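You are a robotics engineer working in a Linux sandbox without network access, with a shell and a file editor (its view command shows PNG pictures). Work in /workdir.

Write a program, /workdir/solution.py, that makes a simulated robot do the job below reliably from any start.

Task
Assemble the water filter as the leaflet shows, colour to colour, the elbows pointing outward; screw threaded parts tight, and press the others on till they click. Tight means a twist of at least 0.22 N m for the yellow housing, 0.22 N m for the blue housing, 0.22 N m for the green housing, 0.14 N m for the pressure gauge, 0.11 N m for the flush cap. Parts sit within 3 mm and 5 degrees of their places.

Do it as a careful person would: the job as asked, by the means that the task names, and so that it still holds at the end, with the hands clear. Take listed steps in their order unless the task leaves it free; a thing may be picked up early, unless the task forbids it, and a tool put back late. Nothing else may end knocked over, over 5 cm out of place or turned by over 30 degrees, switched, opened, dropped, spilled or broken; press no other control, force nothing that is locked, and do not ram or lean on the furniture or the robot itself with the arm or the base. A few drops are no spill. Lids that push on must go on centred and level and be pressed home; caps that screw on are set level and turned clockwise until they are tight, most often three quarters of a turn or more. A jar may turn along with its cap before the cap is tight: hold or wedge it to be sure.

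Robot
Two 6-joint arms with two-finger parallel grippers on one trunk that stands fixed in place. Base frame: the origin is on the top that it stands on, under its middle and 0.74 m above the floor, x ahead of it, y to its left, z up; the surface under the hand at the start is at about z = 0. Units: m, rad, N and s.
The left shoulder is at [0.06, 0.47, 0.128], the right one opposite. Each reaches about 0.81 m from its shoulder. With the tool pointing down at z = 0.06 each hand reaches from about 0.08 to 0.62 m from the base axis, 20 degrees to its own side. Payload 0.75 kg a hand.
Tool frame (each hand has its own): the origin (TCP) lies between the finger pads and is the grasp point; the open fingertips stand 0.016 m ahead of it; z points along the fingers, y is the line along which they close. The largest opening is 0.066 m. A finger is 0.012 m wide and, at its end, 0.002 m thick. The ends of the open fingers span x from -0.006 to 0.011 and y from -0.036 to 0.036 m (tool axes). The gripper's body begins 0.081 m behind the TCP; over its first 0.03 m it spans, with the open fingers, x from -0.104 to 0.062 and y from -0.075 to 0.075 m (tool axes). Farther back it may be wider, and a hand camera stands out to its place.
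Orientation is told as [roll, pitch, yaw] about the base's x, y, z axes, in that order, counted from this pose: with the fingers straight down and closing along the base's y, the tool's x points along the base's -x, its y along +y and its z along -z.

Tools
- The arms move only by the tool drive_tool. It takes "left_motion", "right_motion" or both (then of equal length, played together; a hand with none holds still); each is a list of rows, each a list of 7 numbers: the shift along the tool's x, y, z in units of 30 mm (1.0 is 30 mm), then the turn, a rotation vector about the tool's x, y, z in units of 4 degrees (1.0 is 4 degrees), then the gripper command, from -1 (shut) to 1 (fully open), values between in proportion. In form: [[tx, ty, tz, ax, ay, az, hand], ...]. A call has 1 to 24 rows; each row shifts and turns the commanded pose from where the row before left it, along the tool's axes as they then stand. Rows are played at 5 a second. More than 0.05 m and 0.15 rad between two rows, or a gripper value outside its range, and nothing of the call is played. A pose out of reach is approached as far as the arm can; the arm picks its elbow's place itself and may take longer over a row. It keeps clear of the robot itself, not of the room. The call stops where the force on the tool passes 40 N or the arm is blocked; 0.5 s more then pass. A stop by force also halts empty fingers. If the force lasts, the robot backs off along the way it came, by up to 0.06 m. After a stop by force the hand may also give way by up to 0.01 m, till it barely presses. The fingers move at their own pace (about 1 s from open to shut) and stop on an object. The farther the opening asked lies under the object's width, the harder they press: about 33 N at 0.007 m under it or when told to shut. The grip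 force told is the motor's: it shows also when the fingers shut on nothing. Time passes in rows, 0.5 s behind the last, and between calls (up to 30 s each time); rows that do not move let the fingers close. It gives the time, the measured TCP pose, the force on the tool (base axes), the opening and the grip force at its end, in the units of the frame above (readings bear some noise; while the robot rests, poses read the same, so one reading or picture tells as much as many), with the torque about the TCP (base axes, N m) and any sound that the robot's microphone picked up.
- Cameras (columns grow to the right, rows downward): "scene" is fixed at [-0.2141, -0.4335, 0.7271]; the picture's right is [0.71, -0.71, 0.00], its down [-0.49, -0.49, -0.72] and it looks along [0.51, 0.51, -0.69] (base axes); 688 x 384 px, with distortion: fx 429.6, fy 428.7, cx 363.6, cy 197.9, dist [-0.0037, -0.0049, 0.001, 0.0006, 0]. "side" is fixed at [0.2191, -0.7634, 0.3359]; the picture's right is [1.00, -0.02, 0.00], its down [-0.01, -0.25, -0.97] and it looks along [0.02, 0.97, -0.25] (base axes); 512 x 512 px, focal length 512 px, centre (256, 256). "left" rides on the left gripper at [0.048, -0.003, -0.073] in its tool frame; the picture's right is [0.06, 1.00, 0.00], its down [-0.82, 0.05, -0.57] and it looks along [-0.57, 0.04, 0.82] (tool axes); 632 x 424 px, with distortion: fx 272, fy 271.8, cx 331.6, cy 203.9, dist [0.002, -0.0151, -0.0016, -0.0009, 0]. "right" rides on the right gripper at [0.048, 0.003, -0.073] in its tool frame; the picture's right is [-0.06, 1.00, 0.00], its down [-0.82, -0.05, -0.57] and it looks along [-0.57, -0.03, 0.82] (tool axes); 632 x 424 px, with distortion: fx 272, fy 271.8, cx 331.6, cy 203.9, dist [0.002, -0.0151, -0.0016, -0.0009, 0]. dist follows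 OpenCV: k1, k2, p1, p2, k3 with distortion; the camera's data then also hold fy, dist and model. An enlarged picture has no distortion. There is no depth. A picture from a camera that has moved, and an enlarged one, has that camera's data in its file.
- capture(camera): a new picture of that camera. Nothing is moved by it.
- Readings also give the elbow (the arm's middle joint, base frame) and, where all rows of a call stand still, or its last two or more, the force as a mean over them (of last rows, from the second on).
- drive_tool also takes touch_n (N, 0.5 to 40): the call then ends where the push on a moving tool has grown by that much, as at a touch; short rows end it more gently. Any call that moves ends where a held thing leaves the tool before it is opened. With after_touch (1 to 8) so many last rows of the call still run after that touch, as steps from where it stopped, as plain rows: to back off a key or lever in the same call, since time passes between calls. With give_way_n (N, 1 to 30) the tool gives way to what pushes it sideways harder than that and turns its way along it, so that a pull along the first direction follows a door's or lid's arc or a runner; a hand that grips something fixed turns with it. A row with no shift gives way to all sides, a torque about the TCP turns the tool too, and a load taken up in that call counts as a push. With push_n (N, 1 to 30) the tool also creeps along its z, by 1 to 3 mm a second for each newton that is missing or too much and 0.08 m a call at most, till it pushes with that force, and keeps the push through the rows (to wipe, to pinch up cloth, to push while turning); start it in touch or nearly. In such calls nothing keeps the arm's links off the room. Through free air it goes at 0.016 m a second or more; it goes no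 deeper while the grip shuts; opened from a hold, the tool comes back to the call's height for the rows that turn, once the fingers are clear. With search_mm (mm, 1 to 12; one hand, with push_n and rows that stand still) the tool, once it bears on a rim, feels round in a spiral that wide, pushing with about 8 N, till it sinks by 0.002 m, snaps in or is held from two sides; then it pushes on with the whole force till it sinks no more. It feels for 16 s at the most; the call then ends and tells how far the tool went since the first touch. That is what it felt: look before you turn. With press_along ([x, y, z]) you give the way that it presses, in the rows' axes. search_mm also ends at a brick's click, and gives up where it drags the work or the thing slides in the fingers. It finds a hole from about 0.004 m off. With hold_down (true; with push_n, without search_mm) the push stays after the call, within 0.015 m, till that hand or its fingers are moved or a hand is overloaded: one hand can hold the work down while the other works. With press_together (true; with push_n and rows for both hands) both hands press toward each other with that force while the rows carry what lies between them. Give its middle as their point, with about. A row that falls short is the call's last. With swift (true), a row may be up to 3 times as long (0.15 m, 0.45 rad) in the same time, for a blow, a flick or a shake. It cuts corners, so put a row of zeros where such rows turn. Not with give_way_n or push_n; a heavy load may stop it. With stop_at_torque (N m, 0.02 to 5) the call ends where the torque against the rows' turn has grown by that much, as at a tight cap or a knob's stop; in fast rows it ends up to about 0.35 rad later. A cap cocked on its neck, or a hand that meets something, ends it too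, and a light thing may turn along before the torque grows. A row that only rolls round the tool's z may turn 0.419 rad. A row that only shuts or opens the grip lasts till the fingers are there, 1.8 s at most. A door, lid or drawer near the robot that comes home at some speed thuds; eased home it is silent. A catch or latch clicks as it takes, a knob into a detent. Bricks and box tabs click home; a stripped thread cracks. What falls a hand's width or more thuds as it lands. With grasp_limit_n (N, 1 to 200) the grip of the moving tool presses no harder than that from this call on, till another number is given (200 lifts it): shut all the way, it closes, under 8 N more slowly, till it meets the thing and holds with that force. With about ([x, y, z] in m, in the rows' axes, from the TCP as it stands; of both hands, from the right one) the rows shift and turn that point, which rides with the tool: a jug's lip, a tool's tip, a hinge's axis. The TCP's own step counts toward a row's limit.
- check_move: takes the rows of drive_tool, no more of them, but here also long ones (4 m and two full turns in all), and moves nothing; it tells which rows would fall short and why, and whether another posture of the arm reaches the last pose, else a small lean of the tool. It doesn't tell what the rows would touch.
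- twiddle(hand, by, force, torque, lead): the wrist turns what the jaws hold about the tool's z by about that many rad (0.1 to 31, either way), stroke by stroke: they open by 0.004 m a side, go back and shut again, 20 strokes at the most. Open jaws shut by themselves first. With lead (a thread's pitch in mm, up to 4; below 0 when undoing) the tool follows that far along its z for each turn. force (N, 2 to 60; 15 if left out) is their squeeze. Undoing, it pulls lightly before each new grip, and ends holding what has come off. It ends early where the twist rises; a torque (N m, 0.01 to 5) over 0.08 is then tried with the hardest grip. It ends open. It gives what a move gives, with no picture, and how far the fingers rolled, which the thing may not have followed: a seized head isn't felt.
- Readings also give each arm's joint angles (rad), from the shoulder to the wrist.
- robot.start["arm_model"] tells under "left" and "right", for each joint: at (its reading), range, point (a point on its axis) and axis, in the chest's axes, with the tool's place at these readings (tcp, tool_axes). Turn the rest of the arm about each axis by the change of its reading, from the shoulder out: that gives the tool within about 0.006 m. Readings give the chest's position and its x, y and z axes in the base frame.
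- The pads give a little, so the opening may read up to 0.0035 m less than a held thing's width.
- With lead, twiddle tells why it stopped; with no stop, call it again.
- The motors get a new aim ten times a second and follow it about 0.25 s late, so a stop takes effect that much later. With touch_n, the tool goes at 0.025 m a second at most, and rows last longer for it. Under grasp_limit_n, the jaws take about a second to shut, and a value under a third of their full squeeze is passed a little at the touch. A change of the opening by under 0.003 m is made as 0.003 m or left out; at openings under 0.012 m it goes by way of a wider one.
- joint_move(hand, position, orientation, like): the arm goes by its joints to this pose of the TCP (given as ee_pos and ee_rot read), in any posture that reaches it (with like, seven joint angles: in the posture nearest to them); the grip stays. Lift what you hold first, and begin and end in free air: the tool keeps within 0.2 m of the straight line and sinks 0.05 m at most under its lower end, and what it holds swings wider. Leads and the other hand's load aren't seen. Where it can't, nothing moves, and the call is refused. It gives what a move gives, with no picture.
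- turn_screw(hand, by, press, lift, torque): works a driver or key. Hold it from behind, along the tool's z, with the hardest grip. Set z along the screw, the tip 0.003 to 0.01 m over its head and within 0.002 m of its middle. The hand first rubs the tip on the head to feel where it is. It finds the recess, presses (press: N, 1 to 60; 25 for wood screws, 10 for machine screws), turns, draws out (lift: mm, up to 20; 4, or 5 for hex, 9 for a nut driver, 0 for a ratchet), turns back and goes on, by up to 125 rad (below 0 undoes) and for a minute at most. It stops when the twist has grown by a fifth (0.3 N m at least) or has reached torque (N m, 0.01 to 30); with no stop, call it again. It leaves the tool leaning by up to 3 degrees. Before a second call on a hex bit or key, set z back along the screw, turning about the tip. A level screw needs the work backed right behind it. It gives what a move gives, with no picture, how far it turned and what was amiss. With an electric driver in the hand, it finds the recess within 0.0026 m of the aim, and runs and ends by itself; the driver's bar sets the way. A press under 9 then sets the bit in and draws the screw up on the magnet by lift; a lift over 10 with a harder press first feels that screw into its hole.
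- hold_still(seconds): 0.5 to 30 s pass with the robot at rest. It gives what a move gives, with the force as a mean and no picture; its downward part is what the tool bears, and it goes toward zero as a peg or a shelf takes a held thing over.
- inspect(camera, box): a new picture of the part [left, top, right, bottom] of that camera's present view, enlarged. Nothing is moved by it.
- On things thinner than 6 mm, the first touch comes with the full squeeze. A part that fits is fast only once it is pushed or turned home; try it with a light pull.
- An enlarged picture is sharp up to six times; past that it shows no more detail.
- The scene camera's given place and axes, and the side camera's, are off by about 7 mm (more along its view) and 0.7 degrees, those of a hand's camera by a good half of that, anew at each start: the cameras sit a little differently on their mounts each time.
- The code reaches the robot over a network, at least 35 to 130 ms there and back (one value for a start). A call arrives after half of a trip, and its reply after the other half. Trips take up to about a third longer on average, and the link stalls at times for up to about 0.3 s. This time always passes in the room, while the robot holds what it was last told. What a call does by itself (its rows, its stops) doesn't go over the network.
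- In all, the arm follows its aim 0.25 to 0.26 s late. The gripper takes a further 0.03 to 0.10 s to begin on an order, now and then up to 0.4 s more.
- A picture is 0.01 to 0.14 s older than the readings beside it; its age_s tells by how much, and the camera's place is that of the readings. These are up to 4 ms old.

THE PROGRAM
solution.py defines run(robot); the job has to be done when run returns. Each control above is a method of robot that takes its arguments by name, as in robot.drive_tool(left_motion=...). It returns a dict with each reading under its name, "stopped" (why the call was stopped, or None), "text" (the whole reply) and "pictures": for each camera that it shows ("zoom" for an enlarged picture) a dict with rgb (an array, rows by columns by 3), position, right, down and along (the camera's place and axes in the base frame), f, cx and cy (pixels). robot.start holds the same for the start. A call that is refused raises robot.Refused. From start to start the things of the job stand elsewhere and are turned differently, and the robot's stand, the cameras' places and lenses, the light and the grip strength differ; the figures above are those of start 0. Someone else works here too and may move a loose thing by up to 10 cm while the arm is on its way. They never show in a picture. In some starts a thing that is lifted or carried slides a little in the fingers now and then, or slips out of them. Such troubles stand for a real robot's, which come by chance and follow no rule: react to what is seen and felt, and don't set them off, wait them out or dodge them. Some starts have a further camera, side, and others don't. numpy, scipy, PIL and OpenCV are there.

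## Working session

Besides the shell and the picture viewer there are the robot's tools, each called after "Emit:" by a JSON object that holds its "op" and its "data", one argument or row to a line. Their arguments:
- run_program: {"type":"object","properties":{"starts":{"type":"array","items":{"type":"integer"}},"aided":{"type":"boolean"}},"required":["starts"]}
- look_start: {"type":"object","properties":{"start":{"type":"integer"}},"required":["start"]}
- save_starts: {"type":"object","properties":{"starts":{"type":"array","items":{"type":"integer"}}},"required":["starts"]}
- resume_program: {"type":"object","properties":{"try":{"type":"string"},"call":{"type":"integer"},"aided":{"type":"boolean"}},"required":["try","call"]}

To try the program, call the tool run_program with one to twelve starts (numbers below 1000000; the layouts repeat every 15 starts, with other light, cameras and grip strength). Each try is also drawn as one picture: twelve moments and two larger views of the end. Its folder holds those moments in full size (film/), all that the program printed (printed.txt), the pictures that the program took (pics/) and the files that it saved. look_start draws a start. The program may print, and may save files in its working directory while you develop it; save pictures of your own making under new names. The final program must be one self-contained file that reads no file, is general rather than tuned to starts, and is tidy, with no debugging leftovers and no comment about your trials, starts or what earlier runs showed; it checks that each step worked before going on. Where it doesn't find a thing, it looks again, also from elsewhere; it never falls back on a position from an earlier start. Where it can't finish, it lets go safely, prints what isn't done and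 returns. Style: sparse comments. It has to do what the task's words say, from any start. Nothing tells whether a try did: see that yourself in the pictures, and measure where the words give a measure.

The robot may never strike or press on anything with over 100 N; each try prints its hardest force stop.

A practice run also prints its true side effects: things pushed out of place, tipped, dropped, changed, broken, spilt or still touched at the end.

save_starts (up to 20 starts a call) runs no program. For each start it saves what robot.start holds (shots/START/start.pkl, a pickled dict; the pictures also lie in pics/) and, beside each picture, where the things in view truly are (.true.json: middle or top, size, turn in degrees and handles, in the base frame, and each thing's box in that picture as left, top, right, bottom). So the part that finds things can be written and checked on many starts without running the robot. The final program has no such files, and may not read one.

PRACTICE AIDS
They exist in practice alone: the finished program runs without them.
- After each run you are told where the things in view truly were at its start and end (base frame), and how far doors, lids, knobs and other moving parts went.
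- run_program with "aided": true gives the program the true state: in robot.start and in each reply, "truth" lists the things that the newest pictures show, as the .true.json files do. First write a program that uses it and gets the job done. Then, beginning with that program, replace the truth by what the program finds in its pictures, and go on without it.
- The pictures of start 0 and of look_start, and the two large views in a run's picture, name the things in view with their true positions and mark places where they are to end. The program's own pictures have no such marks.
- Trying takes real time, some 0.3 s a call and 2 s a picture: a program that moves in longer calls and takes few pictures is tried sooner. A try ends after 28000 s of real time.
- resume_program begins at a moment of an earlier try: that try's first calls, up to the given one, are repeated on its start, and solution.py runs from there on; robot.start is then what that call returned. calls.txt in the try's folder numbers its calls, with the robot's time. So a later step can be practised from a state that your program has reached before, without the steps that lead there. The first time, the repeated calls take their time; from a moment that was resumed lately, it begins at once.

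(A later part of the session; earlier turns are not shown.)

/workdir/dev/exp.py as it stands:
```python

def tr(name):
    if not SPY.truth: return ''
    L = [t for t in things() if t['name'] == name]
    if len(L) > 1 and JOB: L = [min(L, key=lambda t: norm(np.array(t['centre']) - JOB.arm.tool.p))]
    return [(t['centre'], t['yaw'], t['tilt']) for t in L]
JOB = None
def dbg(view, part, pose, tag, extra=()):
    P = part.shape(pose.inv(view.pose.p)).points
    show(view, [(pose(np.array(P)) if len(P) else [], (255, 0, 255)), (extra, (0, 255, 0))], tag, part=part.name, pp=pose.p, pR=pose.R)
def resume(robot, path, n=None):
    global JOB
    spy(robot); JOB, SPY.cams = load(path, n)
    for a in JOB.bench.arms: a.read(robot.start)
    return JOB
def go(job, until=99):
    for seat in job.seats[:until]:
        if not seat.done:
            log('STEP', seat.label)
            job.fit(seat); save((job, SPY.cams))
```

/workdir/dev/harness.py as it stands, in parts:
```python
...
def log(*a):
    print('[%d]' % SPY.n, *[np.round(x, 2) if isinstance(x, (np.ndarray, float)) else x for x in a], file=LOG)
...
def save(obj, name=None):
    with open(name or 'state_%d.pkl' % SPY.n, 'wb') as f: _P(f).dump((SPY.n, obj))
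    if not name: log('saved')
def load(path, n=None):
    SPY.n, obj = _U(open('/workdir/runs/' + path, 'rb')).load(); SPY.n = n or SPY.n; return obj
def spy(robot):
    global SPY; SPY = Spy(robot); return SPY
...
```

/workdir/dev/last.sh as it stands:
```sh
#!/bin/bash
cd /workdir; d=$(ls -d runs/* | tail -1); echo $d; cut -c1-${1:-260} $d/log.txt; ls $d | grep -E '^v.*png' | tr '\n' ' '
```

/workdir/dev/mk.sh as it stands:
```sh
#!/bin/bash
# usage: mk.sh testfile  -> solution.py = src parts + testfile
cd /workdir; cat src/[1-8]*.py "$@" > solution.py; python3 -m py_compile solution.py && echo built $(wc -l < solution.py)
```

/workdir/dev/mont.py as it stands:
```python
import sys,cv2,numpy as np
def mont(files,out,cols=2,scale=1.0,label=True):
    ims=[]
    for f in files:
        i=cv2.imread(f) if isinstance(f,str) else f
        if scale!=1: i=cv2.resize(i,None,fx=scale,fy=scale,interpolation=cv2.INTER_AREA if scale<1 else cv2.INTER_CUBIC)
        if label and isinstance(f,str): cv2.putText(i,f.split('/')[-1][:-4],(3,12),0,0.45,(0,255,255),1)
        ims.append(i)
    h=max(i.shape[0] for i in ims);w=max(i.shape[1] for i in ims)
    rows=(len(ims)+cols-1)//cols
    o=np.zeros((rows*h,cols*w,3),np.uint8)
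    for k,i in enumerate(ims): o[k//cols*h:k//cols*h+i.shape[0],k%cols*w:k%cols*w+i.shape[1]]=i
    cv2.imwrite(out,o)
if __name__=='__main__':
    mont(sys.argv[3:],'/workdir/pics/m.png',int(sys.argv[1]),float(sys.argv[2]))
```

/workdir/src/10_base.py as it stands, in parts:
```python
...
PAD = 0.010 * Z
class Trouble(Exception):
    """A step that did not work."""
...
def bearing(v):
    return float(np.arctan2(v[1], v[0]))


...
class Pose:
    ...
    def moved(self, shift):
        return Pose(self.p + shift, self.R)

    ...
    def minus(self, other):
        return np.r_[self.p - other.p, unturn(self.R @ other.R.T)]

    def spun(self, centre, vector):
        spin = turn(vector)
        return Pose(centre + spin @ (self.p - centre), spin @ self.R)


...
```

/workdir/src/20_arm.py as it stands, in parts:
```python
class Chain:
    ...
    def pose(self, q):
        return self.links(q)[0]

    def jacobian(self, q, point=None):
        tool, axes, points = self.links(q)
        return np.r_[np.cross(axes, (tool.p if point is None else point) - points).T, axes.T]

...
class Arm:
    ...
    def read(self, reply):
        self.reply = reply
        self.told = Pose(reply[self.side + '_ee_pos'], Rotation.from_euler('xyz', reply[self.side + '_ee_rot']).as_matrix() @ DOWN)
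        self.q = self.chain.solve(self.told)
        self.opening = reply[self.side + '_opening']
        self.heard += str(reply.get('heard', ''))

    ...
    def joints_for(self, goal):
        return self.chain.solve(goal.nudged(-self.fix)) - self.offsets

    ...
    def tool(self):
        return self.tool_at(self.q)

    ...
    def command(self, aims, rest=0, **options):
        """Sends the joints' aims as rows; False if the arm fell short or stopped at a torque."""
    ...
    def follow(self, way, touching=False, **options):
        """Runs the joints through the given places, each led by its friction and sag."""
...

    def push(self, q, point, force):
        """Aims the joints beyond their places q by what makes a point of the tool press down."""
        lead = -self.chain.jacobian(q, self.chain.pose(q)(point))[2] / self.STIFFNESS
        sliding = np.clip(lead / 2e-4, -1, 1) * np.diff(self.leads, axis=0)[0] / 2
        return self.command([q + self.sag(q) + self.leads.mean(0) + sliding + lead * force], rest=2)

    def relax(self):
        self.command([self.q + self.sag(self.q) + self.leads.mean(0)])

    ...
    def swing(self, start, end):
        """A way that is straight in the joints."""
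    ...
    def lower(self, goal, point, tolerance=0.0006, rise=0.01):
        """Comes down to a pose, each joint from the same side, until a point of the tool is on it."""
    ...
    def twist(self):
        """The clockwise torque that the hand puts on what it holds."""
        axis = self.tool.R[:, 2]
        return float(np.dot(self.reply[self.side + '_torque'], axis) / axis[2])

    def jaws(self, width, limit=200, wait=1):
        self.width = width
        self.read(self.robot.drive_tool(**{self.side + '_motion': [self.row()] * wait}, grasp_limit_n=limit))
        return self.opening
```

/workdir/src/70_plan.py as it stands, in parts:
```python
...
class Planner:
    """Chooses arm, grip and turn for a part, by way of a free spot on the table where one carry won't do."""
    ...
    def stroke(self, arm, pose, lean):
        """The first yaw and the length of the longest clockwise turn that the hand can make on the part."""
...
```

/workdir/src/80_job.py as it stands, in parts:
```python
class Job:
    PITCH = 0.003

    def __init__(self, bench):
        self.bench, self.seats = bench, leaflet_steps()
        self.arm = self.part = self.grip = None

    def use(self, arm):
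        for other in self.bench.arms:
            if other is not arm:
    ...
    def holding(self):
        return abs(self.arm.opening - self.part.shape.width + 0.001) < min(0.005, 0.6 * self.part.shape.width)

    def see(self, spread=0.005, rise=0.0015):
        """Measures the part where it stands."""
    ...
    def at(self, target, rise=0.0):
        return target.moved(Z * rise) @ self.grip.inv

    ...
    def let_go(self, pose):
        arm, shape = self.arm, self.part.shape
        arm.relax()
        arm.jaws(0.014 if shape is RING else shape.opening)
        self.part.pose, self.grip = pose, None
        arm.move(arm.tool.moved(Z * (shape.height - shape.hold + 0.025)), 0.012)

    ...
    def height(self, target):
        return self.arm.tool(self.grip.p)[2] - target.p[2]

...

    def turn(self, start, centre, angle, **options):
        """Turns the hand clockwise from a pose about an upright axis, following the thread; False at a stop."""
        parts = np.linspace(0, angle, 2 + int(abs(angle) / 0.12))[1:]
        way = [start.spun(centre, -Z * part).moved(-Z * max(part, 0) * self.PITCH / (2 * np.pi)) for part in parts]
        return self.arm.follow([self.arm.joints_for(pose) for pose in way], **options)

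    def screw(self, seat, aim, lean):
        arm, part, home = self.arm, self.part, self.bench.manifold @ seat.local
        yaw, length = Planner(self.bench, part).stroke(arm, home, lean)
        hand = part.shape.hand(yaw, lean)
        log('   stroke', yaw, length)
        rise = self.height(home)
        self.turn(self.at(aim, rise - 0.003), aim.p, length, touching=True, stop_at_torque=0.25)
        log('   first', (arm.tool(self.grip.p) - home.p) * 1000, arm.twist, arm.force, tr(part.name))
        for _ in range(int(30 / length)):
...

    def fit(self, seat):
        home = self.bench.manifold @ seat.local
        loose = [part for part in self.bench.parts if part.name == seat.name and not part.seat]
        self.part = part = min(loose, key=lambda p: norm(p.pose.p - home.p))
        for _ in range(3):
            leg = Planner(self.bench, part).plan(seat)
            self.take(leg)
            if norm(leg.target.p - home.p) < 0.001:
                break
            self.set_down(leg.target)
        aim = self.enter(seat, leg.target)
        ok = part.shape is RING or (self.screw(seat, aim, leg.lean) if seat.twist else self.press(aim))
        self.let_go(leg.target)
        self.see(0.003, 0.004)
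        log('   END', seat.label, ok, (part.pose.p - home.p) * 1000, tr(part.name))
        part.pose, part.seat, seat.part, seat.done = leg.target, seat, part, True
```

```bash
cd /workdir; cat > dev/e5.py <<'E'
def run(robot):
    global JOB
    spy(robot); job, SPY.cams, aim, lean = load('034_start6/scr_559.pkl'); JOB = job
    for a in job.bench.arms: a.read(robot.start)
    seat = [s for s in job.seats if not s.done][0]; self = job
    arm, part, home = self.arm, self.part, self.bench.manifold @ seat.local
    yaw, length = Planner(self.bench, part).stroke(arm, home, lean)
    hand = part.shape.hand(yaw, lean); log('stroke', yaw, length); Job.PITCH = 0.0015
    for k in range(8):
        rise = self.height(home)
        for j in range(3):
            free = self.turn(self.at(aim, rise - 0.003).spun(aim.p, -Z * j * length / 3), aim.p, length / 3, touching=True, stop_at_torque=0.15)
            log('   turned', free, arm.twist, (arm.tool(self.grip.p) - home.p) * 1000, arm.force)
            if not free: break
        if not free: break
        rise = self.height(home)
        arm.relax(); arm.jaws(part.shape.opening)
        part.pose = home.moved(Z * rise)
        self.turn(part.pose @ part.shape.hand(yaw - length, lean), home.p, -length)
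        self.see(0.002, 0.003)
        log('   stands', (part.pose.p - home.p) * 1000)
        arm.lower(part.pose @ hand, PAD, 0.001, 0.006)
        arm.jaws(0, 16)
        self.grip = arm.tool.inv @ part.pose; aim = part.pose.moved(-Z * (part.pose.p - home.p)[2])
    save((job, SPY.cams, aim, lean), 'scr_%d.pkl' % SPY.n)
    arm.jaws(0)
    start, base = arm.tool, arm.aim - arm.q
    for step in np.arange(1, 16) * 0.015:
        arm.command([arm.joints_for(start.spun(home.p, -Z * step)) + base], rest=1)
        log('   tighten', step, arm.twist, arm.tool.minus(start) * 1000, np.array(arm.reply[arm.side + '_torque']), arm.force)
E
dev/mk.sh dev/harness.py dev/exp.py dev/e5.py
```

```text
built 1337
```

Emit:
{"op": "resume_program", "data": {
  "try": "034_start6",
  "call": 559
}}

```text
start 6: the program crashed; ended at 869 s after 26 calls; force stops 0; side effects: none; picture: runs/035_start6/film.png
truly, at the start (base frame, m): seal ring middle [0.422, 0.154, 0.029], turned -77.0 degrees; seal ring middle [0.442, 0.068, 0.029], turned -77.0 degrees; seal ring middle [0.461, -0.018, 0.029], turned -77.0 degrees; yellow cartridge middle [0.403, 0.361, 0.05], turned -109.0 degrees; yellow housing middle [0.545, -0.158, 0.063], turned -74.0 degrees; vent cap middle [0.154, -0.083, 0.009], turned -65.0 degrees; blue cartridge middle [0.264, 0.342, 0.05], turned -124.0 degrees; blue housing middle [0.454, -0.214, 0.063], turned -113.0 degrees; vent cap middle [0.368, -0.246, 0.009], turned -98.0 degrees; green cartridge middle [0.484, 0.233, 0.05], turned -83.0 degrees; green housing middle [0.337, -0.183, 0.063], turned -62.0 degrees; vent cap middle [0.24, -0.167, 0.009], turned -70.0 degrees; orange elbow middle [0.307, 0.28, 0.019], turned -157.0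 degrees; teal elbow middle [0.413, 0.257, 0.019], turned 25.0 degrees; tap grip middle [0.16, 0.16, 0.015], turned 11.0 degrees; pressure gauge middle [0.131, 0.238, 0.016], turned -120.0 degrees
truly, at the end (base frame, m): seal ring middle [0.312, 0.132, 0.038], turned -140.0 degrees; seal ring middle [0.311, 0.041, 0.038], turned -155.0 degrees; seal ring middle [0.313, -0.052, 0.038], turned -26.0 degrees; yellow cartridge middle [0.312, 0.132, 0.087], turned -150.0 degrees; yellow housing middle [0.312, 0.132, 0.103], turned 157.0 degrees; vent cap middle [0.312, 0.132, 0.165], turned -42.0 degrees; blue cartridge middle [0.312, 0.04, 0.086], turned -150.0 degrees; blue housing middle [0.312, 0.04, 0.103], turned 91.0 degrees; vent cap middle [0.312, -0.052, 0.165], turned -75.0 degrees; green cartridge middle [0.312, -0.052, 0.086], turned -150.0 degrees; green housing middle [0.312, -0.052, 0.103], turned 103.0 degrees; vent cap middle [0.312, 0.04, 0.165], turned -75.0 degrees; orange elbow middle [0.307, 0.28, 0.019], turned -157.0 degrees; teal elbow middle [0.413, 0.257, 0.019], turned 25.0 degrees; tap grip middle [0.16, 0.16, 0.015], turned 11.0 degrees; pressure gauge middle [0.131, 0.238, 0.016], turned -120.0 degrees
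Traceback (most recent call last):
  File "solution.py", line 1327, in run
    self.see(0.002, 0.003)
    ~~~~~~~~^^^^^^^^^^^^^^
  File "solution.py", line 1059, in see
    raise Trouble('it is not where it was')
<run_path>.Trouble: it is not where it was
```

```bash
cd /workdir; dev/last.sh 170
```

```text
runs/035_start6
[559] stroke 0.58 1.2
[560]    turned True 0.02 [0.94 0.19 3.7 ] [  2.6 -13.3   0.5]
[561]    turned True 0.05 [ 1.17 -0.3   3.67] [  2.2 -10.7   0.5]
[562]    turned True -0.01 [ 0.92 -0.63  3.52] [  2.9 -10.5   1.4]
[566]    see [ 0.46  0.06  0.86  0.    0.   -0.  ] 26 0.27
[566]    stands [0.46 0.06 4.38]
[567]       lower [-0.19 -1.15  1.01] [ 0.49 -0.21 -3.56  1.03 -0.54  5.65]
[568]       lower [-0.17  0.48  0.13] [ 0.23 -2.03  3.35 -0.37 -0.95  1.95]
[570]    turned True 0.08 [ 0.71 -0.16  4.33] [ 3.  -9.8  2.4]
[571]    turned True 0.02 [ 0.25 -0.25  4.4 ] [ 1.8 -9.   1.9]
[572]    turned True -0.03 [ 0.35 -0.39  4.14] [ 0.6 -5.9  2.7]
[576]    see [ 0.88  0.59 -0.76  0.    0.    0.  ] 43 0.44
[576]    stands [0.88 0.59 3.39]
[577]       lower [-0.27  0.4  -0.88] [-0.18 -2.09  6.51  1.13 -5.33  0.39]
[579]    turned True 0.03 [0.7  0.22 3.01] [  2.9 -10.8   2.1]
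[580]    turned True -0.05 [0.97 0.04 3.14] [ 1.6 -8.6  1. ]
[581]    turned True -0.03 [ 0.92 -0.37  3.09] [ 2.3 -7.2  2.4]
[585]    see [ 0.27 -0.18  0.95  0.    0.   -0.  ] 24 0.24
v0566_see.png v0576_see.png v0585_see.png 
```

```bash
cd /workdir; python3 dev/mont.py 2 1 runs/034_start6/v0556_hand.png runs/035_start6/v0566_see.png runs/035_start6/v0576_see.png runs/035_start6/v0585_see.png
```

```text
(no output)
```

View /workdir/pics/m.png

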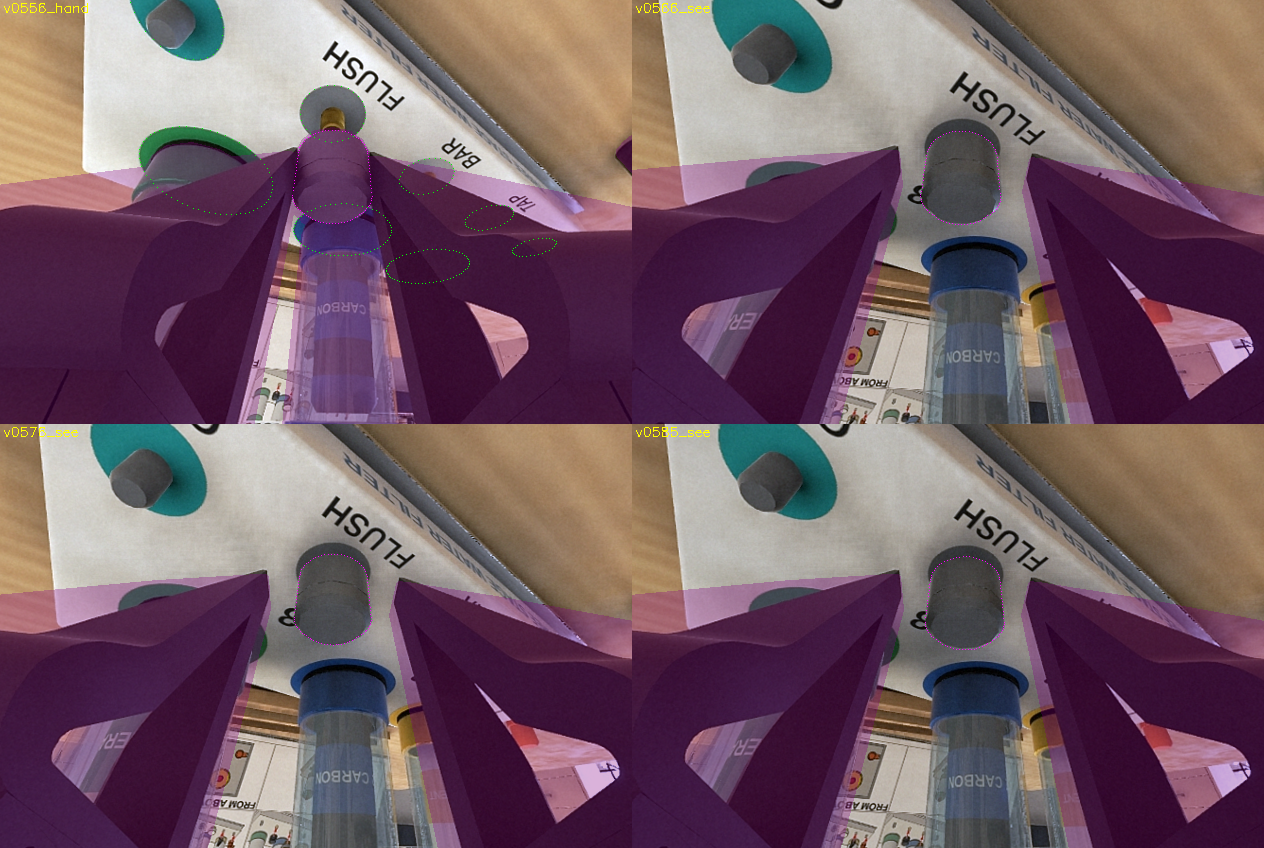

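```bash
cd /workdir; python3 - <<'E'
s=open('src/20_arm.py').read()
s=s.replace('''    def push(self, q, point, force):
        """Aims the joints beyond their places q by what makes a point of the tool press down."""
        lead = -self.chain.jacobian(q, self.chain.pose(q)(point))[2] / self.STIFFNESS
''','''    def give(self, q, point):
        """How far to aim the joints beyond their places for each newton that a point of the tool is to press down."""
        return -self.chain.jacobian(q, self.chain.pose(q)(point))[2] / self.STIFFNESS

    def push(self, q, point, force):
        lead = self.give(q, point)
''')
open('src/20_arm.py','w').write(s)
s=open('src/80_job.py').read()
s=s.replace("def turn(self, start, centre, angle, **options):","def turn(self, start, centre, angle, force=0, **options):")
s=s.replace('''        return self.arm.follow([self.arm.joints_for(pose) for pose in way], **options)
''','''        way = map(self.arm.joints_for, way)
        return self.arm.follow([q + force * self.arm.give(q, PAD) for q in way], **options)
''')
open('src/80_job.py','w').write(s)
E
cat > dev/e5.py <<'E'
def run(robot):
    global JOB
    spy(robot); job, SPY.cams, aim, lean = load('034_start6/scr_559.pkl'); JOB = job
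    for a in job.bench.arms: a.read(robot.start)
    seat = [s for s in job.seats if not s.done][0]; self = job
    arm, part, home = self.arm, self.part, self.bench.manifold @ seat.local
    yaw, length = Planner(self.bench, part).stroke(arm, home, lean)
    hand = part.shape.hand(yaw, lean); log('stroke', yaw, length); Job.PITCH = 0.0015
    rise = 0.0038; start = self.at(aim, rise)
    for k in range(24):
        h0 = self.height(home)
        free = self.turn(start, aim.p, length, 4, touching=True, stop_at_torque=0.12)
        log('   turned', k, free, arm.twist, (arm.tool(self.grip.p) - home.p) * 1000, (self.height(home) - h0) * 1000, arm.force)
        if not free: break
        arm.relax(); arm.jaws(part.shape.opening)
        rise = max(0, rise - .0003)
        part.pose = home.moved(Z * rise)
        self.turn(part.pose @ part.shape.hand(yaw - length, lean), home.p, -length)
        arm.lower(part.pose @ hand, PAD, 0.001, 0.006)
        if k % 3 == 0:
            try: self.see(0.001, 0.003); log('   stands', (part.pose.p - home.p) * 1000)
            except Trouble: pass
            part.pose = home.moved(Z * rise)
        arm.jaws(0, 16)
        self.grip = arm.tool.inv @ part.pose; start = part.pose @ hand
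    save((job, SPY.cams, aim, lean), 'scr_%d.pkl' % SPY.n)
    arm.jaws(0)
    start, base = arm.tool, arm.aim - arm.q
    for step in np.arange(1, 16) * 0.015:
        arm.command([arm.joints_for(start.spun(home.p, -Z * step)) + base], rest=1)
        log('   tighten', step, arm.twist, arm.tool.minus(start) * 1000, np.array(arm.reply[arm.side + '_torque']), arm.force)
E
dev/mk.sh dev/harness.py dev/exp.py dev/e5.py
```

```text
built 1342
```

Emit:
{"op": "resume_program", "data": {
  "try": "034_start6",
  "call": 559
}}

```text
start 6: the program ran to its end; ended at 1018 s after 108 calls; force stops 0; side effects: prefilter manifold is still touched; prefilter flush is still touched; picture: runs/036_start6/film.png
truly, at the start (base frame, m): seal ring middle [0.422, 0.154, 0.029], turned -77.0 degrees; seal ring middle [0.442, 0.068, 0.029], turned -77.0 degrees; seal ring middle [0.461, -0.018, 0.029], turned -77.0 degrees; yellow cartridge middle [0.403, 0.361, 0.05], turned -109.0 degrees; yellow housing middle [0.545, -0.158, 0.063], turned -74.0 degrees; vent cap middle [0.154, -0.083, 0.009], turned -65.0 degrees; blue cartridge middle [0.264, 0.342, 0.05], turned -124.0 degrees; blue housing middle [0.454, -0.214, 0.063], turned -113.0 degrees; vent cap middle [0.368, -0.246, 0.009], turned -98.0 degrees; green cartridge middle [0.484, 0.233, 0.05], turned -83.0 degrees; green housing middle [0.337, -0.183, 0.063], turned -62.0 degrees; vent cap middle [0.24, -0.167, 0.009], turned -70.0 degrees; orange elbow middle [0.307, 0.28, 0.019], turned -157.0 degrees; teal elbow middle [0.413, 0.257, 0.019], turned 25.0 degrees; tap grip middle [0.16, 0.16, 0.015], turned 11.0 degrees; pressure gauge middle [0.131, 0.238, 0.016], turned -120.0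 degrees
truly, at the end (base frame, m): seal ring middle [0.312, 0.132, 0.038], turned -140.0 degrees; seal ring middle [0.311, 0.041, 0.038], turned -155.0 degrees; seal ring middle [0.312, -0.052, 0.038], turned -26.0 degrees; yellow cartridge middle [0.312, 0.132, 0.087], turned -150.0 degrees; yellow housing middle [0.312, 0.132, 0.103], turned 157.0 degrees; vent cap middle [0.312, 0.132, 0.165], turned -42.0 degrees; blue cartridge middle [0.312, 0.04, 0.086], turned -150.0 degrees; blue housing middle [0.312, 0.04, 0.103], turned 91.0 degrees; vent cap middle [0.312, -0.052, 0.165], turned -75.0 degrees; green cartridge middle [0.312, -0.052, 0.086], turned -150.0 degrees; green housing middle [0.312, -0.052, 0.103], turned 103.0 degrees; vent cap middle [0.312, 0.04, 0.165], turned -75.0 degrees; orange elbow middle [0.307, 0.28, 0.019], turned -157.0 degrees; teal elbow middle [0.413, 0.257, 0.019], turned 25.0 degrees; tap grip middle [0.16, 0.16, 0.015], turned 11.0 degrees; pressure gauge middle [0.131, 0.238, 0.016], turned -120.0 degrees
```

```bash
cd /workdir; dev/last.sh 170 | grep -v -E 'lower| see '
```

```text
runs/036_start6
[559] stroke 0.58 1.2
[560]    turned 0 True -0.14 [ 0.65 -0.53  3.44] -2.79 [  3.7 -15.2   1.9]
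[565]    stands [0.46 0.18 4.05]
[567]    turned 1 True -0.03 [-0.49  0.48  3.  ] -0.5 [  5.6 -17.   -1. ]
[575]    turned 2 True -0.13 [-0.35 -0.04  2.85] -0.35 [  5.2 -14.8   0.2]
[581]    turned 3 True -0.05 [-0.12  0.18  2.64] -0.26 [  5.6 -15.    1.1]
[587]    stands [0.35 0.34 3.4 ]
[589]    turned 4 True 0.0 [-0.16  0.27  2.31] -0.29 [  5.  -14.4   1.4]
[595]    turned 5 True -0.04 [-0.09  0.46  1.96] -0.34 [  3.7 -12.2   2. ]
[601]    turned 6 True -0.05 [-0.39  0.1   1.67] -0.33 [  3.1 -11.    1.6]
[609]    stands [0.49 0.36 2.14]
[611]    turned 7 True -0.0 [-0.24 -0.05  1.41] -0.29 [  3.6 -11.8   1.2]
[617]    turned 8 True -0.04 [ 0.1  -0.13  0.89] -0.51 [  5.1 -13.9   1. ]
[623]    turned 9 True -0.06 [-0.32  0.18  0.5 ] -0.6 [  5.  -15.8  -1. ]
[628]    stands [-2.06 -0.4   1.54]
[630]    turned 10 True -0.07 [-0.38 -0.23  0.58] -0.22 [ 2.6 -8.7  3.2]
[637]    turned 11 True -0.09 [-0.35 -0.08  0.2 ] -0.3 [  3.7 -12.7  -0.7]
[643]    turned 12 True -0.02 [ 0.09 -0.   -0.09] -0.29 [  4.7 -16.   -0.6]
[650]     drive_tool stopped in row 11 (left hand): the torque grew by the amount asked; the commanded pose is now the measured one stopped in row 11 (left hand): the tor
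[651]    turned 13 False 0.03 [-0.12 -0.21 -0.09] -0.09 [-1.2  6.8 -5.8]
[653]    tighten 0.02 0.09 [ 0.1  -0.09 -0.01  2.43  0.31 -7.36] [0.2  0.14 0.12] [ 0.3 -3.9  2. ]
[654]    tighten 0.03 0.0 [  0.1   -0.1   -0.     5.57  -2.85 -20.22] [0.16 0.1  0.03] [ 0.9 -3.4  2.7]
[655]    tighten 0.04 0.05 [  0.09  -0.09  -0.02   6.91  -3.   -33.97] [0.1  0.08 0.07] [ 0.3 -2.7  4.3]
[656]    tighten 0.06 -0.04 [  0.15  -0.16  -0.09   8.35  -1.57 -64.08] [ 0.24 -0.2   0.06] [ 0.5 -2.8  4.2]
[657]    tighten 0.08 0.04 [  0.13  -0.06  -0.11   6.45  -1.52 -71.78] [0.29 0.16 0.09] [ 0.4 -2.   0.9]
[658]    tighten 0.09 0.02 [  0.13  -0.16  -0.12   8.46  -2.2  -80.18] [0.3  0.19 0.07] [ 1.3 -3.   3.8]
[659]    tighten 0.1 -0.1 [   0.19   -0.16   -0.06    7.56   -5.36 -106.42] [ 0.3   0.01 -0.02] [ 1.5 -3.   3.8]
[660]    tighten 0.12 -0.11 [   0.17   -0.12   -0.12    9.07   -1.   -123.69] [ 0.34 -0.26  0.02] [ 0.1 -3.2  4.1]
[661]    tighten 0.14 0.04 [   0.17   -0.12   -0.12    9.07   -1.   -123.69] [0.23 0.11 0.08] [ 1.6 -4.2  2.6]
[662]    tighten 0.15 -0.1 [   0.11   -0.14   -0.05    4.92   -5.96 -147.66] [0.55 0.   0.04] [ 1.9 -4.3  4.8]
[663]    tighten 0.16 -0.08 [   0.1    -0.13   -0.09    5.79   -4.79 -160.69] [ 0.28 -0.09  0.01] [ 0.4 -1.3  1.7]
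[664]    tighten 0.18 0.02 [   0.2    -0.11   -0.11    8.83   -3.66 -173.05] [ 0.02 -0.12  0.05] [ 0.4 -0.4  2.3]
[665]    tighten 0.2 0.02 [   0.14   -0.1    -0.06    4.57   -4.13 -190.49] [ 0.06 -0.18  0.07] [-1.3  3.  -0.4]
[666]    tighten 0.21 0.0 [   0.14   -0.1    -0.07    6.08   -5.73 -200.94] [ 0.21 -0.14  0.08] [ 0.2 -1.6  2.7]
[667]    tighten 0.22 -0.01 [   0.22   -0.16   -0.13    8.68   -1.77 -220.88] [ 0.05 -0.18  0.04] [ 0.7 -1.9  2.1]
v0565_see.png v0587_see.png v0609_see.png v0628_see.png v0648_see.png 
```

```bash
cd /workdir; cat > dev/e5.py <<'E'
def run(robot):
    global JOB
    spy(robot); job, SPY.cams, aim, lean = load('036_start6/scr_651.pkl'); JOB = job
    for a in job.bench.arms: a.read(robot.start)
    seat = [s for s in job.seats if not s.done][0]; self = job
    arm, part, home = self.arm, self.part, self.bench.manifold @ seat.local
    yaw, length = Planner(self.bench, part).stroke(arm, home, lean)
    hand = part.shape.hand(yaw, lean); log('stroke', yaw, length); Job.PITCH = 0.0015
    part.pose = home; tight = 0
    for k in range(5):
        arm.relax(); arm.jaws(part.shape.opening)
        self.turn(part.pose @ part.shape.hand(yaw - length, lean), home.p, -length)
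        arm.lower(part.pose @ hand, PAD, 0.001, 0.006)
        arm.jaws(0, (12, 12, 20, 200)[min(3, tight)] if tight else 12); log('grip', arm.reply[arm.side + '_finger_force'])
        self.grip = arm.tool.inv @ part.pose; start = part.pose @ hand; top = 0
        for j in range(6):
            self.turn(start.spun(home.p, -Z * j * length / 6), home.p, length / 6, touching=True)
            lag = (arm.tool.minus(start.spun(home.p, -Z * (j + 1) * length / 6)))[5]
            log('   turned', k, j, 'twist', arm.twist, 'lag', lag * 1000, 'q5', (arm.aim - arm.q)[[3, 5]] * 1000, arm.opening * 1000, np.array(arm.reply[arm.side + '_torque']), arm.force)
            top = max(top, lag)
        tight += top > 0.02
E
dev/mk.sh dev/harness.py dev/exp.py dev/e5.py
```

```text
built 1332
```

Emit:
{"op": "resume_program", "data": {
  "try": "036_start6",
  "call": 651
}}

```text
start 6: the program crashed; ended at 1070 s after 49 calls; force stops 0; side effects: prefilter flush is still touched; picture: runs/037_start6/film.png
truly, at the start (base frame, m): seal ring middle [0.422, 0.154, 0.029], turned -77.0 degrees; seal ring middle [0.442, 0.068, 0.029], turned -77.0 degrees; seal ring middle [0.461, -0.018, 0.029], turned -77.0 degrees; yellow cartridge middle [0.403, 0.361, 0.05], turned -109.0 degrees; yellow housing middle [0.545, -0.158, 0.063], turned -74.0 degrees; vent cap middle [0.154, -0.083, 0.009], turned -65.0 degrees; blue cartridge middle [0.264, 0.342, 0.05], turned -124.0 degrees; blue housing middle [0.454, -0.214, 0.063], turned -113.0 degrees; vent cap middle [0.368, -0.246, 0.009], turned -98.0 degrees; green cartridge middle [0.484, 0.233, 0.05], turned -83.0 degrees; green housing middle [0.337, -0.183, 0.063], turned -62.0 degrees; vent cap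 middle [0.24, -0.167, 0.009], turned -70.0 degrees; orange elbow middle [0.307, 0.28, 0.019], turned -157.0 degrees; teal elbow middle [0.413, 0.257, 0.019], turned 25.0 degrees; tap grip middle [0.16, 0.16, 0.015], turned 11.0 degrees; pressure gauge middle [0.131, 0.238, 0.016], turned -120.0 degrees
truly, at the end (base frame, m): seal ring middle [0.311, 0.041, 0.038], turned -155.0 degrees; seal ring middle [0.312, -0.052, 0.038], turned -26.0 degrees; yellow cartridge middle [0.312, 0.132, 0.087], turned -150.0 degrees; yellow housing middle [0.312, 0.132, 0.103], turned 157.0 degrees; vent cap middle [0.312, 0.132, 0.165], turned -42.0 degrees; blue cartridge middle [0.312, 0.04, 0.086], turned -150.0 degrees; blue housing middle [0.312, 0.04, 0.103], turned 91.0 degrees; vent cap middle [0.312, -0.052, 0.165], turned -75.0 degrees; green cartridge middle [0.312, -0.052, 0.086], turned -150.0 degrees; green housing middle [0.312, -0.052, 0.103], turned 103.0 degrees; vent cap middle [0.312, 0.04, 0.165], turned -75.0 degrees; orange elbow middle [0.307, 0.28, 0.019], turned -157.0 degrees; teal elbow middle [0.413, 0.257, 0.019], turned 25.0 degrees; tap grip middle [0.16, 0.16, 0.015], turned 11.0 degrees; pressure gauge middle [0.131, 0.238, 0.016], turned -120.0 degrees; flush cap middle [0.24, -0.022, 0.047], turned -6.0 degrees
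Traceback (most recent call last):
  File "solution.py", line 1322, in run
    arm.relax(); arm.jaws(part.shape.opening)
    ~~~~~~~~~^^
  File "solution.py", line 249, in relax
    self.command([self.q + self.sag(self.q) + self.leads.mean(0)])
    ~~~~~~~~~~~~^^^^^^^^^^^^^^^^^^^^^^^^^^^^^^^^^^^^^^^^^^^^^^^^^^
  File "solution.py", line 201, in command
    raise Trouble('the hand was stopped')
<run_path>.Trouble: the hand was stopped
```

```bash
cd /workdir; dev/last.sh 170 | grep -v -E 'lower| see '
```

```text
runs/037_start6
[651] stroke 0.58 1.2
[657] grip 9.6
[658]    turned 0 0 twist -0.05 lag 5.51 q5 [-3.62 -2.62] 25.3 [0.26 0.21 0.05] [  4.1 -13.5  -2.4]
[659]    turned 0 1 twist 0.02 lag 13.68 q5 [ -4.11 -10.42] 25.3 [0.25 0.15 0.1 ] [  4.4 -14.   -1.9]
[660]    turned 0 2 twist -0.05 lag 8.2 q5 [ 3.68 -6.96] 25.3 [0.31 0.   0.05] [  4.4 -15.6  -3.1]
[661]    turned 0 3 twist 0.0 lag 7.71 q5 [ 2.44 -6.84] 25.3 [ 0.16 -0.11  0.06] [  3.2 -14.   -1.9]
[662]    turned 0 4 twist -0.04 lag 8.11 q5 [ 1.26 -5.77] 25.3 [ 0.35 -0.12  0.07] [  3.8 -14.8  -2.3]
[663]    turned 0 5 twist -0.04 lag 6.97 q5 [ 3.93 -6.79] 25.3 [ 0.3  -0.1   0.05] [  5.5 -13.8  -2.6]
[670] grip 10.6
[671]    turned 1 0 twist -0.01 lag 6.73 q5 [-2.57 -7.9 ] 24.6 [0.24 0.11 0.07] [  5.7 -15.6  -2.6]
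[672]    turned 1 1 twist 0.05 lag 0.59 q5 [-1.44 -4.56] 24.6 [0.22 0.09 0.12] [  4.5 -16.3  -3.3]
[673]    turned 1 2 twist -0.03 lag 2.73 q5 [-0.9  -0.11] 24.6 [ 0.29 -0.06  0.06] [  4.  -14.1  -3.7]
[674]    turned 1 3 twist 0.01 lag 9.14 q5 [ 1.39 -7.69] 24.6 [ 0.25 -0.03  0.09] [  3.6 -14.5  -3.8]
[675]    turned 1 4 twist 0.11 lag 19.25 q5 [  6.76 -24.03] 24.6 [ 0.25 -0.1   0.19] [  2.8 -15.5  -4.7]
[676]    turned 1 5 twist 0.15 lag 24.35 q5 [  5.34 -29.04] 24.6 [ 0.14 -0.09  0.2 ] [  4.2 -14.8  -5.1]
[681] grip 9.6
[682]    turned 2 0 twist 0.1 lag 8.34 q5 [ -5.56 -10.99] 24.0 [ 0.18 -0.02  0.15] [  3.4 -14.6  -4. ]
[683]    turned 2 1 twist 0.25 lag 31.92 q5 [ -2.55 -35.  ] 24.0 [0.1  0.14 0.29] [  4.1 -14.9  -3.5]
[684]    turned 2 2 twist 0.16 lag 25.0 q5 [ -4.53 -24.7 ] 25.0 [0.26 0.07 0.24] [  1.9 -13.4  -2.9]
[685]    turned 2 3 twist 0.07 lag 11.15 q5 [ -4.93 -12.79] 24.0 [0.27 0.   0.15] [ 0.4 -8.9 -1.7]
[686]    turned 2 4 twist 0.12 lag 15.09 q5 [ -6.48 -19.18] 23.0 [-0.04  0.12  0.1 ] [-3.5  3.5 -1.3]
[687]    turned 2 5 twist 0.31 lag 20.09 q5 [-10.03 -20.49] 21.4 [0.09 0.05 0.32] [-5.6  7.5  4.2]
[692] grip 19.0
[693]    turned 3 0 twist 0.28 lag 30.11 q5 [ -7.66 -33.48] 25.0 [0.14 0.21 0.34] [  2.9 -14.9  -1.1]
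[694]    turned 3 1 twist 0.3 lag 23.05 q5 [ -9.75 -27.14] 24.6 [0.08 0.12 0.33] [  1.9 -10.2  -1.9]
[695]    turned 3 2 twist 0.34 lag 35.49 q5 [ -4.27 -41.61] 24.3 [0.12 0.   0.38] [  0.8 -10.1  -2.5]
[696]    turned 3 3 twist 0.15 lag 14.93 q5 [-10.1  -19.12] 22.4 [-0.1  -0.15  0.13] [-4.1  2.8 -1. ]
[697]    turned 3 4 twist 0.24 lag 23.39 q5 [ -8.94 -29.32] 21.1 [ 0.14 -0.04  0.28] [-4.7  2.6  3.6]
[698]    turned 3 5 twist 0.13 lag 17.76 q5 [ -5.28 -26.45] 17.6 [ 0.39 -0.11  0.24] [-7.   8.3  6.4]
[699]     drive_tool stopped in row 1 (left hand): the held thing left the tool; the commanded pose is now the measured one stopped in row 1 (left hand): the held thing l
```

```bash
cd /workdir; python3 - <<'E'
s=open('src/20_arm.py').read()
a=s.index("        axis = self.tool.R[:, 2]\n"); b=s.index("    def jaws")
s=s[:a]+"        return self.reply[self.side + '_torque'][2]\n\n"+s[b:]
open('src/20_arm.py','w').write(s)
s=open('src/80_job.py').read()
s=s.replace("PITCH = 0.003","PITCH = 0.002")
a=s.index("    def screw(self"); b=s.index("    def fit(self")
s=s[:a]+'''    def tighten(self, centre, twist):
        """Winds the wrist up in small steps with the hardest grip; True once the part bears the twist."""
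        arm = self.arm
        arm.jaws(0)
        start, lead = arm.tool, arm.aim - arm.q
        for angle in np.arange(1, 11) * 0.015:
            arm.command([arm.joints_for(start.spun(centre, -Z * angle)) + lead], rest=1)
            log('   tighten', angle, arm.twist, (arm.tool.minus(start)[5] + angle) * 1000)
            if arm.twist > twist and arm.tool.minus(start)[5] + angle > 0.025:
                return True
        return False

    def screw(self, seat, aim, lean):
        arm, part, home = self.arm, self.part, self.bench.manifold @ seat.local
        yaw, length = Planner(self.bench, part).stroke(arm, home, lean)
        hand, rise = part.shape.hand(yaw, lean), min(self.height(home), seat.entry)
        start = self.at(aim, rise)
        log('   stroke', yaw, length)
        for _ in range(int(40 / length)):
            arm.jaws(0, 0.5 / part.shape.width)
            if not self.holding():
                raise Trouble('the fingers missed it')
            self.grip = arm.tool.inv @ home.moved(Z * rise)
            free = self.turn(start, home.p, length, 3, touching=True, stop_at_torque=0.18)
            log('   turned', free, arm.twist, (arm.tool(self.grip.p) - home.p) * 1000, tr(part.name))
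            if (not free or arm.twist > 0.2) and self.tighten(home.p, 0.15 + 1.5 * seat.twist):
                return True
            rise = np.clip(self.height(home), 0, rise)
            arm.relax()
            arm.jaws(part.shape.opening)
            start = home.moved(Z * rise) @ hand
            arm.follow(arm.swing(arm.q, arm.joints_for(start)) if False else self.unwind(start, home.p))
            arm.lower(start, PAD, 0.001, 0.006)
        return False

'''+s[b:]
s=s.replace('''            arm.follow(arm.swing(arm.q, arm.joints_for(start)) if False else self.unwind(start, home.p))
''','''            done = (bearing(start.R[:, 1]) - bearing(arm.tool.R[:, 1]) + 0.3) % (2 * np.pi) - 0.3
            self.turn(start.spun(home.p, -Z * done), home.p, -done)
''')
open('src/80_job.py','w').write(s)
E
cat > dev/e5.py <<'E'
def run(robot):
    global JOB
    spy(robot); job, SPY.cams, aim, lean = load('034_start6/scr_559.pkl'); JOB = job
    for a in job.bench.arms: a.read(robot.start)
    seat = [s for s in job.seats if not s.done][0]; self = job
    arm, part, home = self.arm, self.part, self.bench.manifold @ seat.local
    log(job.screw(seat, aim, lean))
    log(job.tighten(home.p, 9))
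    job.let_go(home); part.pose, part.seat, seat.part, seat.done = home, seat, part, True
    save((job, SPY.cams))
    go(job)
E
dev/mk.sh dev/harness.py dev/exp.py dev/e5.py
```

```text
built 1325
```

Emit:
{"op": "resume_program", "data": {
  "try": "034_start6",
  "call": 559,
  "aided": true
}}

```text
start 6: the program crashed; ended at 1313 s after 276 calls; force stops 0; side effects: prefilter inlet is still touched; picture: runs/038_start6/film.png
truly, at the start (base frame, m): seal ring middle [0.422, 0.154, 0.029], turned -77.0 degrees; seal ring middle [0.442, 0.068, 0.029], turned -77.0 degrees; seal ring middle [0.461, -0.018, 0.029], turned -77.0 degrees; yellow cartridge middle [0.403, 0.361, 0.05], turned -109.0 degrees; yellow housing middle [0.545, -0.158, 0.063], turned -74.0 degrees; vent cap middle [0.154, -0.083, 0.009], turned -65.0 degrees; blue cartridge middle [0.264, 0.342, 0.05], turned -124.0 degrees; blue housing middle [0.454, -0.214, 0.063], turned -113.0 degrees; vent cap middle [0.368, -0.246, 0.009], turned -98.0 degrees; green cartridge middle [0.484, 0.233, 0.05], turned -83.0 degrees; green housing middle [0.337, -0.183, 0.063], turned -62.0 degrees; vent cap middle [0.24, -0.167, 0.009], turned -70.0 degrees; orange elbow middle [0.307, 0.28, 0.019], turned -157.0 degrees; teal elbow middle [0.413, 0.257, 0.019], turned 25.0 degrees; tap grip middle [0.16, 0.16, 0.015], turned 11.0 degrees; pressure gauge middle [0.131, 0.238, 0.016], turned -120.0 degrees
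truly, at the end (base frame, m): seal ring middle [0.312, 0.132, 0.038], turned -140.0 degrees; seal ring middle [0.311, 0.041, 0.038], turned -155.0 degrees; seal ring middle [0.312, -0.052, 0.038], turned -26.0 degrees; yellow cartridge middle [0.312, 0.132, 0.087], turned -150.0 degrees; yellow housing middle [0.312, 0.132, 0.103], turned 157.0 degrees; vent cap middle [0.312, 0.132, 0.165], turned -42.0 degrees; blue cartridge middle [0.312, 0.04, 0.086], turned -150.0 degrees; blue housing middle [0.312, 0.04, 0.103], turned 91.0 degrees; vent cap middle [0.312, -0.052, 0.165], turned -75.0 degrees; green cartridge middle [0.312, -0.052, 0.086], turned -150.0 degrees; green housing middle [0.312, -0.052, 0.103], turned 103.0 degrees; vent cap middle [0.312, 0.04, 0.165], turned -75.0 degrees; orange elbow middle [0.237, 0.169, 0.057], turned -70.0 degrees; teal elbow middle [0.413, 0.257, 0.019], turned 25.0 degrees; tap grip middle [0.24, 0.103, 0.051], turned 89.0 degrees; pressure gauge middle [0.24, 0.041, 0.052], turned -84.0 degrees
Traceback (most recent call last):
  File "solution.py", line 1325, in run
    go(job)
    ~~^^^^^
  File "solution.py", line 1314, in go
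    job.fit(seat); save((job, SPY.cams))
    ~~~~~~~^^^^^^
  File "solution.py", line 1236, in fit
    ok = part.shape is RING or (self.screw(seat, aim, leg.lean) if seat.twist else self.press(aim))
                                                                                   ~~~~~~~~~~^^^^^
  File "solution.py", line 1176, in press
    arm.push(arm.joints_for(self.at(aim.moved(shift), 0.002)), self.grip.p, force)
    ~~~~~~~~^^^^^^^^^^^^^^^^^^^^^^^^^^^^^^^^^^^^^^^^^^^^^^^^^^^^^^^^^^^^^^^^^^^^^^
  File "solution.py", line 246, in push
    return self.command([q + self.sag(q) + self.leads.mean(0) + sliding + lead * force], rest=2)
           ~~~~~~~~~~~~^^^^^^^^^^^^^^^^^^^^^^^^^^^^^^^^^^^^^^^^^^^^^^^^^^^^^^^^^^^^^^^^^^^^^^^^^
  File "solution.py", line 201, in command
    raise Trouble('the hand was stopped')
<run_path>.Trouble: the hand was stopped
```

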